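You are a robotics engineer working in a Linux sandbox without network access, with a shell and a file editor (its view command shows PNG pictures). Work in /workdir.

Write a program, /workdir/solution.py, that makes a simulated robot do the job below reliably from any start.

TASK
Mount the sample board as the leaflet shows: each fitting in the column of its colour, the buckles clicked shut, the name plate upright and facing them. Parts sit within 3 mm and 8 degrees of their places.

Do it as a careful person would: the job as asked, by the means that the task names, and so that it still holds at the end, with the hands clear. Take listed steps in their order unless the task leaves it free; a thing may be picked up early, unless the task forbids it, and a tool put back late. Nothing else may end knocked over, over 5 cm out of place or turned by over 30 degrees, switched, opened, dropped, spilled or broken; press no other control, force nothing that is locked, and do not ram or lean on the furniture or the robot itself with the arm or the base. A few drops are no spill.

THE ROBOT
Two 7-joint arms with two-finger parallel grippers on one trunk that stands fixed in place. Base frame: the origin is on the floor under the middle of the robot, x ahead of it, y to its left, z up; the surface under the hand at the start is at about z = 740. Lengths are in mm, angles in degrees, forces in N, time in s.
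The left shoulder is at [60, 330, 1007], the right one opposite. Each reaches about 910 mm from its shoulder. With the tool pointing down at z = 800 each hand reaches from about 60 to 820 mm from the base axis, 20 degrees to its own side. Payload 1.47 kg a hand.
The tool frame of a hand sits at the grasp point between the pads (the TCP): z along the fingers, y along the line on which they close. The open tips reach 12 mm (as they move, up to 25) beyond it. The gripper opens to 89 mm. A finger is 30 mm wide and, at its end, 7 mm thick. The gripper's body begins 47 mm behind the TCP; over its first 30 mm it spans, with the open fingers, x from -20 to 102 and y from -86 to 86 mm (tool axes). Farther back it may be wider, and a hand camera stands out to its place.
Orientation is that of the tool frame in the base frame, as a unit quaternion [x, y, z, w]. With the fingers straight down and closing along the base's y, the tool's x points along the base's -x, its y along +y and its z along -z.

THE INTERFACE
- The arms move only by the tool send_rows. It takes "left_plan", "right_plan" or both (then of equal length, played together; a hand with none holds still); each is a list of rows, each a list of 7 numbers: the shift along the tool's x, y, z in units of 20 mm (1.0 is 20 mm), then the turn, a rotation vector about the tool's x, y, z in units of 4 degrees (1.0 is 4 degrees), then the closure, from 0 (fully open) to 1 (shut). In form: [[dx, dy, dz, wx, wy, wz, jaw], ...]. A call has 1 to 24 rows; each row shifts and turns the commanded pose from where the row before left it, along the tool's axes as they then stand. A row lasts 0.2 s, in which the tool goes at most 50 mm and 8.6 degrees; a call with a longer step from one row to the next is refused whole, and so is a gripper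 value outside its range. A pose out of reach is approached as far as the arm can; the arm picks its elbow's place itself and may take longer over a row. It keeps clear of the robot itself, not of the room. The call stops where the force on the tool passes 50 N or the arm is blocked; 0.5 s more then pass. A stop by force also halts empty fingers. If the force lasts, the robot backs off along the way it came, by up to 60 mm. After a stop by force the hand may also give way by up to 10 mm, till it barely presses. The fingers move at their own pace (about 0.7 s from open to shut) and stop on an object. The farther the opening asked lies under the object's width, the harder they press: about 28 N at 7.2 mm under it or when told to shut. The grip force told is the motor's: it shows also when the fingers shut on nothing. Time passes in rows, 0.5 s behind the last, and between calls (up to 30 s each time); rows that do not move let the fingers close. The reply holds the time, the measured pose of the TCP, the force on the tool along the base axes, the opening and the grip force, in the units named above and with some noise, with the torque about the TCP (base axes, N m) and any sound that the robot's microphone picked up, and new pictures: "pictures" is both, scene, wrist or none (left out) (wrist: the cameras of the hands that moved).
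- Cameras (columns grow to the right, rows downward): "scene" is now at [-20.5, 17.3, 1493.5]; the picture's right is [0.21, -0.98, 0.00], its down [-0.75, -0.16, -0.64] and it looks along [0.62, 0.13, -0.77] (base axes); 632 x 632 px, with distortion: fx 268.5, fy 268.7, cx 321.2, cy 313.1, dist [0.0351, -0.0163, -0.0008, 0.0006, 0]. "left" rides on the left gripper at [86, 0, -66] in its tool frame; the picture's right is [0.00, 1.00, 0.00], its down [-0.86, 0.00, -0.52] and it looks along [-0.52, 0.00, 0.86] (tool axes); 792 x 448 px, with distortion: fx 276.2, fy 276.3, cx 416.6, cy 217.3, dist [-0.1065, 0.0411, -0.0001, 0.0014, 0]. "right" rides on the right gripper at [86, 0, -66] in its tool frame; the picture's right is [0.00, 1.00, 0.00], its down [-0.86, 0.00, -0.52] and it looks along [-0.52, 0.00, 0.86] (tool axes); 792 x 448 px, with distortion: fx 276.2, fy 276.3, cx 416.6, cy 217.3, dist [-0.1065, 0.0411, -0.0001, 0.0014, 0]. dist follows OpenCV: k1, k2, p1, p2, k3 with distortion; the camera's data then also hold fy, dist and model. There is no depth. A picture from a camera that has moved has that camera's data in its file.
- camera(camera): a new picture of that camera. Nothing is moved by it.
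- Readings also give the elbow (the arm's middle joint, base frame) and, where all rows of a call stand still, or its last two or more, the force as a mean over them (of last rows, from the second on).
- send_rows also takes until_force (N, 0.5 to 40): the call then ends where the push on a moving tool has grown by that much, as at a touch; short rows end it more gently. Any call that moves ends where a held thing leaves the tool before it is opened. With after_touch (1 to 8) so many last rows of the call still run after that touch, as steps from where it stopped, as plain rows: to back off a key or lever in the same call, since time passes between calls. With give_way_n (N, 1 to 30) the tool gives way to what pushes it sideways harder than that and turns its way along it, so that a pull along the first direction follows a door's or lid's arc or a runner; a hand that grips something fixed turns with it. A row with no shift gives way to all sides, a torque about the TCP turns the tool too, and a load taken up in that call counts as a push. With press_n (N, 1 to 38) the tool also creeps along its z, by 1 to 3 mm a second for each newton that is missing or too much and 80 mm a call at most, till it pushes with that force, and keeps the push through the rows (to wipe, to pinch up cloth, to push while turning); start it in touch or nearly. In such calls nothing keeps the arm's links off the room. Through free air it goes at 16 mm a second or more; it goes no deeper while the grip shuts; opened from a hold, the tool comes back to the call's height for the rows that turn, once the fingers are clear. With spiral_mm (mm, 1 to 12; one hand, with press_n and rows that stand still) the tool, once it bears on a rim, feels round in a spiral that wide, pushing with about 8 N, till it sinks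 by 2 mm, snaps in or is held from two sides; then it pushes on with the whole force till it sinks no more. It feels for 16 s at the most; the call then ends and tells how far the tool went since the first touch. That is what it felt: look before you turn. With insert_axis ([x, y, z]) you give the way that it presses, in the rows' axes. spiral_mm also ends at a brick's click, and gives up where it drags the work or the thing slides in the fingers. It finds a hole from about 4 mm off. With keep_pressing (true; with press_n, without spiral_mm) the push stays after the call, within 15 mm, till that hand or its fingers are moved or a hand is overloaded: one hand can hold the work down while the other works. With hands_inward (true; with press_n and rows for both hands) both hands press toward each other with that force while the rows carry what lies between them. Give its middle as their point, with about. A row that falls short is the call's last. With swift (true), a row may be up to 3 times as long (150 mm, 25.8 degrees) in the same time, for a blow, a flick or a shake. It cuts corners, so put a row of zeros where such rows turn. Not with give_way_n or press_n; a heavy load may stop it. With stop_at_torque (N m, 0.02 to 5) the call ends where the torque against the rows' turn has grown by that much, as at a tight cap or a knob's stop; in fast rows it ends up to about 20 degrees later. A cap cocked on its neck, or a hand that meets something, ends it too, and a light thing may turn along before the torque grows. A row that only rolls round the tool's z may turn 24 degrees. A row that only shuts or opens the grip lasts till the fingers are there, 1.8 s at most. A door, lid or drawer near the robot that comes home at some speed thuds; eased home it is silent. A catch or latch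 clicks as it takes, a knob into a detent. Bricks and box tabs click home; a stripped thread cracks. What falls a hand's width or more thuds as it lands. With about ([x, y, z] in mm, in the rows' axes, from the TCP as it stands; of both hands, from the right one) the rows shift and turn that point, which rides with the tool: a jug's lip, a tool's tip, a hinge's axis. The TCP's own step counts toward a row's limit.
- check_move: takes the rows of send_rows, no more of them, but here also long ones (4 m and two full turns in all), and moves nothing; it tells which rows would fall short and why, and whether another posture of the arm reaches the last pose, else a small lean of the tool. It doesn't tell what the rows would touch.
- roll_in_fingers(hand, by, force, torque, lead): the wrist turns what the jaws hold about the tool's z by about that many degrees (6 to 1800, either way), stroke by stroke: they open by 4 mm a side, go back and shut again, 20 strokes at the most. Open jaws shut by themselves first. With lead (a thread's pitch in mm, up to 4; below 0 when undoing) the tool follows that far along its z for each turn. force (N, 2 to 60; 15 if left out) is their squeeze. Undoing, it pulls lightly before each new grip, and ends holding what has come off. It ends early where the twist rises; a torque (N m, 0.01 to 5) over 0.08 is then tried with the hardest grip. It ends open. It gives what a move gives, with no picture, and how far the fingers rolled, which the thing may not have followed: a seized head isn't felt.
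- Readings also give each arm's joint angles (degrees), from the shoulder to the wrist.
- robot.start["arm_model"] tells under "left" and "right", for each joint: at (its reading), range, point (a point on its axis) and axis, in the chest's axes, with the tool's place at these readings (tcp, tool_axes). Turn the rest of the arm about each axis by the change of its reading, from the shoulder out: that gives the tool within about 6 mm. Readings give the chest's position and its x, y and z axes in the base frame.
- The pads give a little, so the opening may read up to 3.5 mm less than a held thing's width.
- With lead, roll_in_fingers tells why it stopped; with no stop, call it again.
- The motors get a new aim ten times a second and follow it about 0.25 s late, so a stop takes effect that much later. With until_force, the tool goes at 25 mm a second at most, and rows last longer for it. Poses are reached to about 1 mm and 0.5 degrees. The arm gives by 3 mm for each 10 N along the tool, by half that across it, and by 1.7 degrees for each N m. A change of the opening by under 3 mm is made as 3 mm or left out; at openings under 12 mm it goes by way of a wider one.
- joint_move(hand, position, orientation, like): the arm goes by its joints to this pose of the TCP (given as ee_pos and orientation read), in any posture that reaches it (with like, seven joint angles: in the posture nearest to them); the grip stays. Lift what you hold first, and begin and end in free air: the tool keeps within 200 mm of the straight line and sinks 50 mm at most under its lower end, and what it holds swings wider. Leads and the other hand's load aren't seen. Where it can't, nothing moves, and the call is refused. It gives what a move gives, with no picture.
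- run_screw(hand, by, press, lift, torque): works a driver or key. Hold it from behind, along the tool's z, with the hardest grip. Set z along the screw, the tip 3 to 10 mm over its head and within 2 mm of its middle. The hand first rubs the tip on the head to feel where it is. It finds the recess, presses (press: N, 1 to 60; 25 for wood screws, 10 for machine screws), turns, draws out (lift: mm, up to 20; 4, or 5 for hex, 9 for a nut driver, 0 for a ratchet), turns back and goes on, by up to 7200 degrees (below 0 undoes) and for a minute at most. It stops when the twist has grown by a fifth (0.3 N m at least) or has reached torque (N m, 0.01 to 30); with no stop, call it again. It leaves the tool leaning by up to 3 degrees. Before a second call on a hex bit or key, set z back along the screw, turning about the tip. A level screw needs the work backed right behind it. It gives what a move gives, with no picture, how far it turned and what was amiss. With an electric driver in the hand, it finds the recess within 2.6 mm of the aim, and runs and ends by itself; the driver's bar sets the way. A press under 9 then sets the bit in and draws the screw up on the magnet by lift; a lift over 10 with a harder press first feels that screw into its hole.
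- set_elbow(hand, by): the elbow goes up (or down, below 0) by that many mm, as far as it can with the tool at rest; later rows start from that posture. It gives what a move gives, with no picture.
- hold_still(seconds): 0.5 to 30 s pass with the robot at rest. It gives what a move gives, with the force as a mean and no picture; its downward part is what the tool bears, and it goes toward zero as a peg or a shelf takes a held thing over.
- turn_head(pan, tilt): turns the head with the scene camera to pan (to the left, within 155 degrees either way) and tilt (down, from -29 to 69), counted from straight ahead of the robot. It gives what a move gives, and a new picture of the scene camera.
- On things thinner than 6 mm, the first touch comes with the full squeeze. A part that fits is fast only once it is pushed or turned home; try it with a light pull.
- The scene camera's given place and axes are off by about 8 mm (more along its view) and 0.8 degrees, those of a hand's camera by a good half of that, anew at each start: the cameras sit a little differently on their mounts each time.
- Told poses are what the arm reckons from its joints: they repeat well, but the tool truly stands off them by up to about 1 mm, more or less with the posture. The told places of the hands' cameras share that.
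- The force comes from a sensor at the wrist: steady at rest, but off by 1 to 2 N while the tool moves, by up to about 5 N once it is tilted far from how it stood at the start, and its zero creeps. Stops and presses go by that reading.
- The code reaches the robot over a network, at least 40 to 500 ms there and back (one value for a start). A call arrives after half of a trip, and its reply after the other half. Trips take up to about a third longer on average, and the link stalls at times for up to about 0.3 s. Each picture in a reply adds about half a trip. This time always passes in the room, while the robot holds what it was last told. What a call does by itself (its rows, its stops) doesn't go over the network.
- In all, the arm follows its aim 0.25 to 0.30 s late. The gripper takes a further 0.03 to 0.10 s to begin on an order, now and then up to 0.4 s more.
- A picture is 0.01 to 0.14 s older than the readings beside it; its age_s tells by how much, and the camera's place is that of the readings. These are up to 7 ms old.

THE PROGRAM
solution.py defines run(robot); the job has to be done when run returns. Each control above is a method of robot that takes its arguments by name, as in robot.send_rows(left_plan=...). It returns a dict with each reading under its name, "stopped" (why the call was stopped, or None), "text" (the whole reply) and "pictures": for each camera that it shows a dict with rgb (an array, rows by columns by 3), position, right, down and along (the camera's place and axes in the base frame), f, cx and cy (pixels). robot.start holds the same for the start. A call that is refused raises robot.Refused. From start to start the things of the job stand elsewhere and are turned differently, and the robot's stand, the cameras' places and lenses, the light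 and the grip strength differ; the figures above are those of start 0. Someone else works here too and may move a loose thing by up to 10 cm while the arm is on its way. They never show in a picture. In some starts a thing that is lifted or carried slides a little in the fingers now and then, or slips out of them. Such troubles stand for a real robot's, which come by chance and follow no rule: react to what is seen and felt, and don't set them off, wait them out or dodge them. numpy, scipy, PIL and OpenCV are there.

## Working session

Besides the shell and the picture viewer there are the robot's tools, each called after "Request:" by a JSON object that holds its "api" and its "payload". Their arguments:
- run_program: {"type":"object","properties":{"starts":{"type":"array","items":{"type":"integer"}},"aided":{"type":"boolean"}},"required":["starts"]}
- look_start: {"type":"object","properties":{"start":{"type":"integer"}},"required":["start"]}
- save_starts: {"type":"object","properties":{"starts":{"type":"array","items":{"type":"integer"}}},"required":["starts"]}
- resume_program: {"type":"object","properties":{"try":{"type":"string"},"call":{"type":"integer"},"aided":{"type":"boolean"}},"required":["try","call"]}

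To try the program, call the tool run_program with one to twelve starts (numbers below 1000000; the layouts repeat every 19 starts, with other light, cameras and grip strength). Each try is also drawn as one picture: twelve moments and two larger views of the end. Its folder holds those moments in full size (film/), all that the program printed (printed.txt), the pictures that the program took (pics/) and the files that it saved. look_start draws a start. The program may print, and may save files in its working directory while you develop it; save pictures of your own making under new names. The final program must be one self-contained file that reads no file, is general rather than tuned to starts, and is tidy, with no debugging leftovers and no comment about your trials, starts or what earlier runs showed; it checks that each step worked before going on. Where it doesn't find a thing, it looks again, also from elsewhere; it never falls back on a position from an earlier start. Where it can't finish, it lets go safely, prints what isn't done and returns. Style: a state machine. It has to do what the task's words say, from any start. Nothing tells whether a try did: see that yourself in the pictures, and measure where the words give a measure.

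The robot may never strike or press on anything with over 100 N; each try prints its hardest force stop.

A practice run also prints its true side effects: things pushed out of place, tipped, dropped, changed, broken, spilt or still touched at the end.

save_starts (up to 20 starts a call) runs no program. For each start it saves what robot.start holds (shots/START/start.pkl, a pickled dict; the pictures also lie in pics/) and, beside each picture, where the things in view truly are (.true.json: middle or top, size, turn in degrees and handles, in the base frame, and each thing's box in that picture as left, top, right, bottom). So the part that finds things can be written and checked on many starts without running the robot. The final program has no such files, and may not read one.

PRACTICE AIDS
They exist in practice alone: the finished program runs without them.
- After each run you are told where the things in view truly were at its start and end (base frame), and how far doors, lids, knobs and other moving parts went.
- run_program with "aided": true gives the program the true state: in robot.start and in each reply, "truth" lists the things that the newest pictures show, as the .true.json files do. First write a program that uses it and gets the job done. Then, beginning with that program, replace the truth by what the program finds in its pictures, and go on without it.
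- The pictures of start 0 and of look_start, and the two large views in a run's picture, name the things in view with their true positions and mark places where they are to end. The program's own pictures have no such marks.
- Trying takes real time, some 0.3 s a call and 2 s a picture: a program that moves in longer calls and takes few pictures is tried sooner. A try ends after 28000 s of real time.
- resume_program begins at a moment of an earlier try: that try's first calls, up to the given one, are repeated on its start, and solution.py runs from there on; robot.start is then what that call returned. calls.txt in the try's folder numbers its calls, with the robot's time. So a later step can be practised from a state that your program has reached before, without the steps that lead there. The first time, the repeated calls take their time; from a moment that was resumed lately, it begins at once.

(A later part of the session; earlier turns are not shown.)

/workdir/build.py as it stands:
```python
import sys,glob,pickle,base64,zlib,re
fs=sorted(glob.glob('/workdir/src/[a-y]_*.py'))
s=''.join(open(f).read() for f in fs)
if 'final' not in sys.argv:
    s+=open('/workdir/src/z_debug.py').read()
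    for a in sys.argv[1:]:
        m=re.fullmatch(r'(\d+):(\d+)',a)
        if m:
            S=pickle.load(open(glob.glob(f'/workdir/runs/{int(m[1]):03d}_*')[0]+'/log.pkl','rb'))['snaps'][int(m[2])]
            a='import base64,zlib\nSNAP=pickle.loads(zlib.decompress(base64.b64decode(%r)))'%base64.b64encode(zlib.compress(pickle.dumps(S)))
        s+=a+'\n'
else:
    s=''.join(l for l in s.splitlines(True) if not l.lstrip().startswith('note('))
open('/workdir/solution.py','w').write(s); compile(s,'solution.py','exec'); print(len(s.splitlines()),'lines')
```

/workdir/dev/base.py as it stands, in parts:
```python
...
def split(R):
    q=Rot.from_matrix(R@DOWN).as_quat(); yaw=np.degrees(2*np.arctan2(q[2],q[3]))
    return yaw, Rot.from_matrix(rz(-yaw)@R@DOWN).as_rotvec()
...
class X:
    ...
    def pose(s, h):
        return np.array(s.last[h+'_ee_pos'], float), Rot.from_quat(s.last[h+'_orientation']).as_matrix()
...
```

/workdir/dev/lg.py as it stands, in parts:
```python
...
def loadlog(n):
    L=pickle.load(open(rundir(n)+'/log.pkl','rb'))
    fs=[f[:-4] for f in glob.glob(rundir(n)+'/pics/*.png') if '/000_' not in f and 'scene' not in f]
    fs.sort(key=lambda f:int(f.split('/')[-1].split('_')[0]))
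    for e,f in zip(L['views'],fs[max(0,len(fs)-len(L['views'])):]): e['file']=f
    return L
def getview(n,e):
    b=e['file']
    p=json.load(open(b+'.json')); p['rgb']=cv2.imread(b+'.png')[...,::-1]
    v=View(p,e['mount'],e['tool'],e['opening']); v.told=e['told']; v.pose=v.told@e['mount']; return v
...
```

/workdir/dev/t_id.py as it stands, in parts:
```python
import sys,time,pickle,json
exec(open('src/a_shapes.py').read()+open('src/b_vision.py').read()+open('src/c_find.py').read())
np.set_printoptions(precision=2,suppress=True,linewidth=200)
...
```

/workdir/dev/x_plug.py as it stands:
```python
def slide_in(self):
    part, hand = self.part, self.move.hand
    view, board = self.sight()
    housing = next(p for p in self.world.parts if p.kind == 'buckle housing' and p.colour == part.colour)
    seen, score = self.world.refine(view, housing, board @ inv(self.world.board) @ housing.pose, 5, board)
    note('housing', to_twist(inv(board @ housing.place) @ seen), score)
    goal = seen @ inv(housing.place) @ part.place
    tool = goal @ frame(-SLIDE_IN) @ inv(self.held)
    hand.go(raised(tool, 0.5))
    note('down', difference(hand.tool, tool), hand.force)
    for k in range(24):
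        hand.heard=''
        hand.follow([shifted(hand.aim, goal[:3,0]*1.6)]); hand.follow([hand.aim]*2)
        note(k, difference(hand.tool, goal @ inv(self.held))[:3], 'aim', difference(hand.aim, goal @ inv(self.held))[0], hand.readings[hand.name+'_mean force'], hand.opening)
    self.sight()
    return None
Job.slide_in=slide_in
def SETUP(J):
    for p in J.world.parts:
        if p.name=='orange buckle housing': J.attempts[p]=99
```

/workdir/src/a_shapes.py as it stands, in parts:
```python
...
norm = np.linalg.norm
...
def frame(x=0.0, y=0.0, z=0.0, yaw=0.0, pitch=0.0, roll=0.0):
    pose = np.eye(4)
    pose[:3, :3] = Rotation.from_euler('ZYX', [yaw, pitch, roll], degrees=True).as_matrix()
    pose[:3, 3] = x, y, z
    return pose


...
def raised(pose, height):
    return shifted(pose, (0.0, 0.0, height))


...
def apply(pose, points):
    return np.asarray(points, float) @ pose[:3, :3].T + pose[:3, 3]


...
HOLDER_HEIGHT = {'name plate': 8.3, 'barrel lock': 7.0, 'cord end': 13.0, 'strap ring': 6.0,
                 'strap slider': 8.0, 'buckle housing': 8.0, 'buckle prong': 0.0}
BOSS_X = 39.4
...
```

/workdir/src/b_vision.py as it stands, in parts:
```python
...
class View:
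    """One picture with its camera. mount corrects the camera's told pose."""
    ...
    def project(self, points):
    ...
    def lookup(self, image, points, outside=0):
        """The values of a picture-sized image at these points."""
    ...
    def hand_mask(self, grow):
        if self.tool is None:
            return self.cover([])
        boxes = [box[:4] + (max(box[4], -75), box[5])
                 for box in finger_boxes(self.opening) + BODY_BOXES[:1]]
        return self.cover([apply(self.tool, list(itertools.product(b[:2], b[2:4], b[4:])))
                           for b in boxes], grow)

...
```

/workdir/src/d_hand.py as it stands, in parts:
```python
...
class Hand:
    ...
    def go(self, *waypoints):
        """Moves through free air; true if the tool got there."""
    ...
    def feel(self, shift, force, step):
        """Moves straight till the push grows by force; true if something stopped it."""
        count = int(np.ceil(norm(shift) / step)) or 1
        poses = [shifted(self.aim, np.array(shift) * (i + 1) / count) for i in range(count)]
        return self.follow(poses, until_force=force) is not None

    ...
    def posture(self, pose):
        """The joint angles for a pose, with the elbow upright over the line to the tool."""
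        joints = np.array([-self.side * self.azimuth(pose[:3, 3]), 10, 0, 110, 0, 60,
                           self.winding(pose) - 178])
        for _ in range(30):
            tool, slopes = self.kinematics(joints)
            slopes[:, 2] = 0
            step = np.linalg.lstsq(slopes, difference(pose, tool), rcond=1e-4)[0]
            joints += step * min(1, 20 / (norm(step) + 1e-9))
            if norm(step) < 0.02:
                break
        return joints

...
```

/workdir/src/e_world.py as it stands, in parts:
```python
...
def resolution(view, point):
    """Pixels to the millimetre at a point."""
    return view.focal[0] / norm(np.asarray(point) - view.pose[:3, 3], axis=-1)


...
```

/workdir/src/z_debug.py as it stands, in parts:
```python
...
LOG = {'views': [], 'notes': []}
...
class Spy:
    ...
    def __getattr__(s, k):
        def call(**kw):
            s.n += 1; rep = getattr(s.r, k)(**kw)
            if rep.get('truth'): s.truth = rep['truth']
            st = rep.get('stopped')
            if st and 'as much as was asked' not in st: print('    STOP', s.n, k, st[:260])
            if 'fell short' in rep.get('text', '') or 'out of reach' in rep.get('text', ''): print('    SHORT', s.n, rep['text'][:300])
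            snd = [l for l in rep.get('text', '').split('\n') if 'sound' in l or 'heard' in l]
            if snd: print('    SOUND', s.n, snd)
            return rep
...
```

Request:
{"api": "resume_program", "payload": {"try": "007_start0", "call": 613, "aided": true}}

```text
start 0: the program ran to its end; ended at 1353 s after 67 calls; force stops 0; side effects: sb white prong is still touched; picture: runs/009_start0/film.png
truly, at the start (base frame, mm): orange buckle housing middle [477.0, 431.0, 746.0], turned -107.0 degrees; orange strap slider middle [426.0, 332.0, 744.0], turned 161.0 degrees; orange strap ring middle [668.0, 524.0, 744.0], turned -119.0 degrees; orange barrel lock middle [507.0, -223.0, 755.0], turned -119.0 degrees; orange cord end middle [534.0, -317.0, 749.0], turned -10.0 degrees; purple buckle housing middle [579.0, -135.0, 746.0], turned -106.0 degrees; purple strap slider middle [737.0, 325.0, 744.0], turned 31.0 degrees; purple strap ring middle [595.0, 542.0, 744.0], turned 32.0 degrees; purple barrel lock middle [416.0, 3.0, 755.0], turned -158.0 degrees; purple cord end middle [553.0, -282.0, 749.0], turned 176.0 degrees; white buckle housing middle [528.0, 351.0, 746.0], turned -81.0 degrees; white strap slider middle [597.0, -217.0, 744.0], turned -152.0 degrees; white strap ring middle [463.0, 551.0, 744.0], turned -149.0 degrees; white barrel lock middle [762.0, -338.0, 755.0], turned 156.0 degrees; white cord end middle [596.0, 271.0, 749.0], turned -1.0 degrees; name plate middle [736.0, -223.0, 756.0], turned 167.0 degrees
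truly, at the end (base frame, mm): orange buckle housing middle [477.0, 431.0, 746.0], turned -107.0 degrees; orange strap slider middle [592.0, 165.0, 760.0], turned 92.0 degrees; orange strap ring middle [632.0, 166.0, 760.0], turned -88.0 degrees; orange barrel lock middle [677.0, 190.0, 771.0], turned -89.0 degrees; purple buckle housing middle [544.0, 69.0, 762.0], turned -88.0 degrees; purple strap slider middle [595.0, 70.0, 760.0], turned -88.0 degrees; purple strap ring middle [636.0, 71.0, 760.0], turned -88.0 degrees; white buckle housing middle [549.0, -26.0, 763.0], turned -88.0 degrees; white strap slider middle [598.0, -25.0, 760.0], turned -88.0 degrees; white strap ring middle [640.0, -23.0, 760.0], turned -88.0 degrees; white cord end middle [685.0, -44.0, 765.0], turned 48.0 degrees; orange buckle prong middle [653.0, -302.0, 746.0], turned -72.0 degrees; purple buckle prong middle [435.0, -175.0, 746.0], turned -83.0 degrees; white buckle prong middle [520.0, -26.0, 763.0], turned -90.0 degrees; sample board middle [589.0, 70.0, 755.0], turned -88.0 degrees
44, 0, 40, -169]
    plan mounts cost 0.18 gripyaw 0 pitch 0 open 60.0 facing 0.0 None
[616-618] t=1280 cpu=0.2 search white buckle prong left J=[4, -12, 1, 132, 0, 59, 35]
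[618-620] t=1287 cpu=0.1 approach white buckle prong left J=[13, -4, -4, 143, 0, 41, -168]
    plan mounts cost 0.647 gripyaw 0 pitch 0 open 60.0 facing 0.0 [471.23 270.48 740.     0.     0.     3.38]
    grasped 45.9 46.0 [-0.02  0.33 -0.   -0.   -0.    0.06] [ 0.13  0.42  0.28 -0.22 -0.24  0.06] [0.3 0.  1.4]
     
[620-624] t=1294 cpu=0.0 grasp white buckle prong left J=[12, 9, -3, 146, 2, 25, -169]
[624-628] t=1300 cpu=0.0 carry white buckle prong left J=[39, 27, 3, 112, -2, 41, -137]
    board [-7.38  0.66  0.54 -0.09 -0.13  0.32] 0.966
    housing [ 0.34 -0.22 -0.   -0.    0.   -0.05] 0.74
    down [-1.43  0.22 -0.31 -0.02  0.58 -0.44] [-1.   0.6  6.9]
    0 [-31.93  -0.06  -0.28] aim -29.399 [-2.15, 0.79, 7.54] 45.9
    1 [-30.63  -0.56  -0.38] aim -27.799 [-2.83, 0.79, 7.7] 45.9
    2 [-29.53  -0.56  -0.48] aim -26.2 [-3.38, 0.61, 7.68] 45.9
    3 [-28.23  -0.76  -0.38] aim -24.6 [-3.9, 0.85, 7.6] 45.9
    4 [-26.43  -1.06  -0.58] aim -23.0 [-4.49, 0.68, 7.5] 45.9
    5 [-26.33  -1.26  -0.58] aim -21.4 [-6.66, 1.28, 8.4] 45.9
    6 [-26.23  -1.46  -0.58] aim -19.8 [-8.27, 1.47, 9.1] 45.9
    7 [-26.13  -1.66  -0.48] aim -18.2 [-11.39, 1.84, 10.42] 45.9
    8 [-25.23  -1.86  -0.38] aim -16.6 [-12.17, 1.71, 10.86] 45.9
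    9 [-23.63  -2.56  -0.48] aim -15.0 [-11.71, 0.88, 10.61] 45.9
    10 [-21.73  -2.56  -0.38] aim -13.4 [-11.81, 0.4, 10.39] 45.9
    11 [-20.63  -2.76  -0.48] aim -11.8 [-11.64, 0.02, 10.01] 45.9
    12 [-18.73  -2.96  -0.48] aim -10.2 [-11.61, 0.01, 10.09] 45.9
    13 [-17.33  -2.96  -0.38] aim -8.6 [-12.04, 0.04, 10.17] 45.9
    14 [-8.73 -0.96 -0.48] aim -7.0 [-2.15, -0.67, 6.1] 45.9
    15 [-7.53 -0.76 -0.68] aim -5.4 [-3.02, 0.38, 6.96] 45.9
    16 [-6.73 -0.76 -0.48] aim -3.8 [-3.06, -0.08, 7.01] 45.9
    17 [-5.23 -0.86 -0.68] aim -2.2 [-3.79, 0.3, 7.74] 45.9
    18 [-3.83 -0.76 -0.48] aim -0.6 [-3.69, 0.23, 7.81] 45.9
    19 [-2.63 -0.86 -0.58] aim 1.0 [-4.02, 0.42, 8.02] 45.9
    20 [-0.33 -1.06 -0.68] aim 2.6 [-4.24, 0.2, 7.69] 45.9
    21 [ 0.77 -1.16 -0.58] aim 4.2 [-3.96, 0.44, 7.44] 45.9
    22 [ 3.07 -1.06 -0.78] aim 5.8 [-2.61, -0.79, 6.61] 45.9
    23 [ 4.17 -1.26 -0.48] aim 7.4 [-4.05, 0.47, 7.58] 45.9
    board [ 8.61  0.24 -0.03  0.07  0.06  1.95] 0.973
[628-680] t=1353 cpu=1.0 slide_in white buckle prong left J=[36, 32, 3, 106, -2, 43, -140]
```

```bash
cd /workdir && python - <<'EOF'
def sub(f,a,b,n=1):
    s=open(f).read(); assert a in s,(f,a); open(f,'w').write(s.replace(a,b,n))
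sub('src/a_shapes.py',"'buckle prong': 0.0}","'buckle prong': 10.0}")
sub('src/z_debug.py',"            st = rep.get('stopped')\n","            st = rep.get('stopped')\n            LOG.setdefault('calls',{})[s.n]=(k,kw,{a:b for a,b in rep.items() if a not in ('pictures','truth','text')})\n")
sub('dev/x_plug.py',"    hand.go(raised(tool, 0.5))\n","    hand.go(raised(tool, 14)); hand.feel((0,0,-13),3,2)\n")
sub('dev/x_plug.py',"range(24)","range(30)")
sub('dev/x_plug.py',"hand.opening)\n","hand.opening, [l for l in hand.heard.split('\\n') if 'click' in l])\n")
EOF
python build.py 7:613 "$(cat dev/x_plug.py)"
```

```text
1957 lines
```

Request:
{"api": "resume_program", "payload": {"try": "007_start0", "call": 613, "aided": true}}

```text
start 0: the program ran to its end; ended at 1366 s after 79 calls; force stops 0; side effects: sb white prong is still touched; picture: runs/010_start0/film.png
truly, at the start (base frame, mm): orange buckle housing middle [477.0, 431.0, 746.0], turned -107.0 degrees; orange strap slider middle [426.0, 332.0, 744.0], turned 161.0 degrees; orange strap ring middle [668.0, 524.0, 744.0], turned -119.0 degrees; orange barrel lock middle [507.0, -223.0, 755.0], turned -119.0 degrees; orange cord end middle [534.0, -317.0, 749.0], turned -10.0 degrees; purple buckle housing middle [579.0, -135.0, 746.0], turned -106.0 degrees; purple strap slider middle [737.0, 325.0, 744.0], turned 31.0 degrees; purple strap ring middle [595.0, 542.0, 744.0], turned 32.0 degrees; purple barrel lock middle [416.0, 3.0, 755.0], turned -158.0 degrees; purple cord end middle [553.0, -282.0, 749.0], turned 176.0 degrees; white buckle housing middle [528.0, 351.0, 746.0], turned -81.0 degrees; white strap slider middle [597.0, -217.0, 744.0], turned -152.0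 degrees; white strap ring middle [463.0, 551.0, 744.0], turned -149.0 degrees; white barrel lock middle [762.0, -338.0, 755.0], turned 156.0 degrees; white cord end middle [596.0, 271.0, 749.0], turned -1.0 degrees; name plate middle [736.0, -223.0, 756.0], turned 167.0 degrees
truly, at the end (base frame, mm): orange buckle housing middle [477.0, 431.0, 746.0], turned -107.0 degrees; orange strap slider middle [592.0, 164.0, 760.0], turned 93.0 degrees; orange strap ring middle [633.0, 166.0, 760.0], turned -87.0 degrees; orange barrel lock middle [677.0, 191.0, 771.0], turned -87.0 degrees; purple buckle housing middle [547.0, 68.0, 762.0], turned -87.0 degrees; purple strap slider middle [598.0, 70.0, 760.0], turned -87.0 degrees; purple strap ring middle [639.0, 72.0, 760.0], turned -87.0 degrees; white buckle housing middle [553.0, -26.0, 762.0], turned -89.0 degrees; white strap slider middle [603.0, -25.0, 760.0], turned -87.0 degrees; white strap ring middle [645.0, -23.0, 760.0], turned -87.0 degrees; white cord end middle [690.0, -42.0, 765.0], turned 48.0 degrees; orange buckle prong middle [653.0, -302.0, 746.0], turned -72.0 degrees; purple buckle prong middle [435.0, -175.0, 746.0], turned -83.0 degrees; white buckle prong middle [530.0, -26.0, 763.0], turned -89.0 degrees; sample board middle [592.0, 69.0, 755.0], turned -87.0 degrees; leaflet middle [914.0, 155.0, 873.0], turned -100.0 degrees
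5  0.22] [-0.2  0.2  3.6]
     
[620-624] t=1294 cpu=0.0 grasp white buckle prong left J=[11, 9, -2, 146, 1, 25, -169]
[624-628] t=1299 cpu=0.0 carry white buckle prong left J=[38, 26, 3, 112, -2, 42, -137]
    board [-7.25  0.69  0.42 -0.02 -0.04  0.4 ] 0.979
    housing [ 1.02 -0.18 -0.   -0.    0.    0.16] 0.822
    down [ 0.2   0.01  0.83 -0.09  0.03  0.2 ] [0.6 0.3 1.1]
    0 [-29.1    0.08   0.61] aim -29.398 [0.42, 0.19, 0.92] 45.9 []
    1 [-27.6   -0.22   0.71] aim -27.798 [0.44, 0.2, 0.81] 45.9 []
    2 [-25.8   -0.02   0.81] aim -26.199 [0.45, 0.32, 0.79] 45.9 []
    3 [-24.6   -0.62   0.91] aim -24.599 [0.49, 0.29, 0.67] 45.9 []
    4 [-22.5   -0.32   0.71] aim -22.999 [0.48, 0.33, 0.73] 45.9 []
    5 [-21.5   -0.22   1.01] aim -21.399 [0.47, 0.32, 0.72] 45.9 []
    6 [-19.6    0.28   0.81] aim -19.799 [0.53, 0.22, 0.66] 45.9 []
    7 [-18.4   -0.52   0.91] aim -18.199 [0.43, 0.2, 0.67] 45.9 []
    8 [-16.5   -0.02   0.71] aim -16.599 [0.35, 0.27, 0.62] 45.9 []
    9 [-15.5    0.08   0.81] aim -14.999 [0.49, 0.24, 0.72] 45.9 []
    10 [-13.    -0.12   0.81] aim -13.399 [0.52, 0.13, 0.67] 45.9 []
    11 [-12.2    0.08   0.71] aim -11.799 [0.63, 0.2, 0.68] 45.9 []
    12 [-10.    -0.52   0.71] aim -10.199 [0.53, 0.26, 0.66] 45.9 []
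    13 [-9.   -0.42  0.71] aim -8.6 [0.49, 0.29, 0.69] 45.9 []
    14 [-7.   -0.22  0.61] aim -7.0 [0.54, 0.19, 0.75] 45.9 []
    15 [-5.6   0.18  0.61] aim -5.4 [0.55, 0.09, 0.75] 45.9 []
    16 [-3.3   0.38  0.61] aim -3.8 [0.57, 0.23, 0.72] 45.9 []
    17 [-2.3   0.08  0.71] aim -2.2 [0.54, 0.2, 0.66] 45.9 []
    18 [-1.7  -0.32  0.61] aim -0.6 [-1.97, 0.03, 0.27] 45.9 []
    19 [-1.5  -0.52  0.21] aim 1.0 [-4.98, 0.26, 1.28] 45.9 []
    20 [-0.3  -0.42  0.51] aim 2.6 [-4.58, -0.1, 0.67] 45.9 []
    21 [ 1.7  -0.62  0.71] aim 4.2 [-4.73, -0.08, 0.66] 45.9 []
    22 [ 2.6  -0.82  0.41] aim 5.8 [-5.23, -0.01, 0.98] 45.9 []
    23 [ 4.6  -1.12  0.61] aim 7.4 [-4.94, 0.08, 0.95] 45.9 []
    24 [ 6.5  -0.82  0.61] aim 8.999 [-4.74, -0.31, 0.54] 45.9 []
    25 [ 7.8  -1.12  0.21] aim 10.599 [-5.17, -0.18, 0.98] 45.9 []
    26 [10.   -1.02  0.11] aim 12.199 [-4.97, -0.27, 1.02] 45.9 []
    27 [11.4  -1.22  0.41] aim 13.799 [-4.82, -0.26, 0.62] 45.9 []
    28 [12.5  -1.32  0.51] aim 15.399 [-4.71, -0.32, 0.6] 45.9 []
    29 [14.2  -1.02  0.41] aim 16.999 [-4.57, -0.76, 0.44] 45.9 []
    board [11.64 -0.06  0.49 -0.02 -0.1   2.91] 1.0
[628-692] t=1366 cpu=1.0 slide_in white buckle prong left J=[36, 33, 3, 104, -2, 43, -139]
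```

```bash
cd /workdir && python - <<'EOF'
exec(open('/workdir/dev/lg.py').read())
best=[]
for n in (6,7):
    L=loadlog(n)
    LF=frame(820.4,169.4,740,-9)
    for e in L['views']:
        v=getview(n,e)
        u,w=np.meshgrid(np.linspace(215,-215,1720),np.linspace(305,0,1220))
        pts=apply(LF,np.dstack([w*np.sin(np.radians(29)),u,w*np.cos(np.radians(29))]))[::20,::20]
        low=pts[30:,45:]
        ok=v.lookup(~v.hand_mask(3),low,False).mean()
        if ok>0.97: best.append((resolution(v,low.reshape(-1,3)).mean(),n,e))
best.sort(key=lambda b:-b[0]); print([(round(b[0],2),b[1],b[2]['call']) for b in best[:6]])
ims=[]
for r,n,e in best[:1]:
    v=getview(n,e); pts=apply(LF,np.dstack([w*np.sin(np.radians(29)),u,w*np.cos(np.radians(29))]))
    ims.append(cv2.remap(v.rgb,v.project(pts).astype('f'),None,cv2.INTER_CUBIC))
cv2.imwrite('v/a.png',np.clip(np.vstack(ims)[400:],0,255).astype('u1')[...,::-1])
EOF
```

```text
[]Traceback (most recent call last):
  File "<stdin>", line 18, in <module>
    return _nx.concatenate(arrs, 0, dtype=dtype, casting=casting)
           ~~~~~~~~~~~~~~~^^^^^^^^^^^^^^^^^^^^^^^^^^^^^^^^^^^^^^^
ValueError: need at least one array to concatenate
```

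View /workdir/v/a.png

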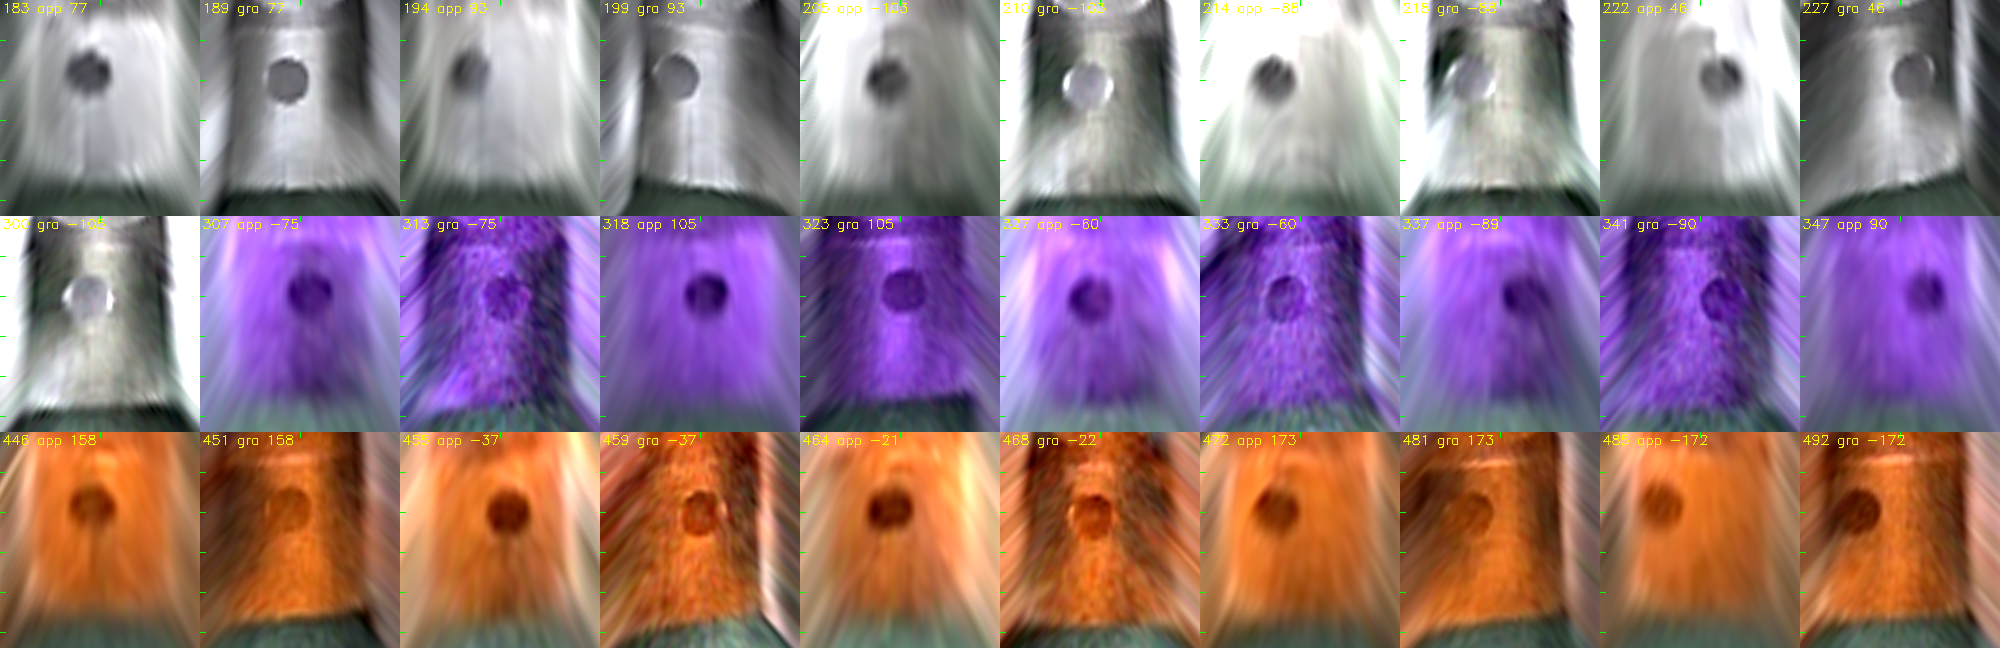

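```bash
cd /workdir && python - <<'EOF'
exec(open('/workdir/dev/lg.py').read())
best=[]
LF=frame(820.4,169.4,740,-9)
u,w=np.meshgrid(np.linspace(215,-215,1720),np.linspace(305,0,1220))
full=apply(LF,np.dstack([w*np.sin(np.radians(29)),u,w*np.cos(np.radians(29))]))
low=full[::20,::20][36:58,62:84]
for f in glob.glob('runs/00[2-7]*/pics/*_[lr]*[th].png'):
    p=json.load(open(f[:-4]+'.json')); p['rgb']=np.zeros((448,792,3)); v=View(p)
    px=v.project(low); d=(low-v.pose[:3,3]); ok=np.all((px>0)&(px<v.size),-1)&(d@v.pose[:3,2]>0.45*norm(d,axis=-1))
    if ok.mean()>0.97: best.append((abs(cv2.contourArea(np.float32([px[0,0],px[0,-1],px[-1,-1],px[-1,0]]))),f))
best.sort(reverse=True); print(best[:5])
ims=[]
for r,f in best[:1]+best[3:4]:
    p=json.load(open(f[:-4]+'.json')); p['rgb']=cv2.imread(f)[...,::-1]; v=View(p)
    ims.append(cv2.remap(v.rgb,v.project(full).astype('f'),None,cv2.INTER_CUBIC)[620:])
cv2.imwrite('v/a.png',np.clip(np.vstack(ims),0,255).astype('u1')[...,::-1])
EOF
```

```text
[(45758.727867930764, 'runs/004_start0/pics/142_left.png'), (28021.000687169726, 'runs/002_start0/pics/022_left.png'), (26195.68191097211, 'runs/002_start0/pics/020_left.png'), (23768.08145106642, 'runs/003_start0/pics/099_left.png'), (19934.788951903436, 'runs/007_start0/pics/047_right.png')]
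```

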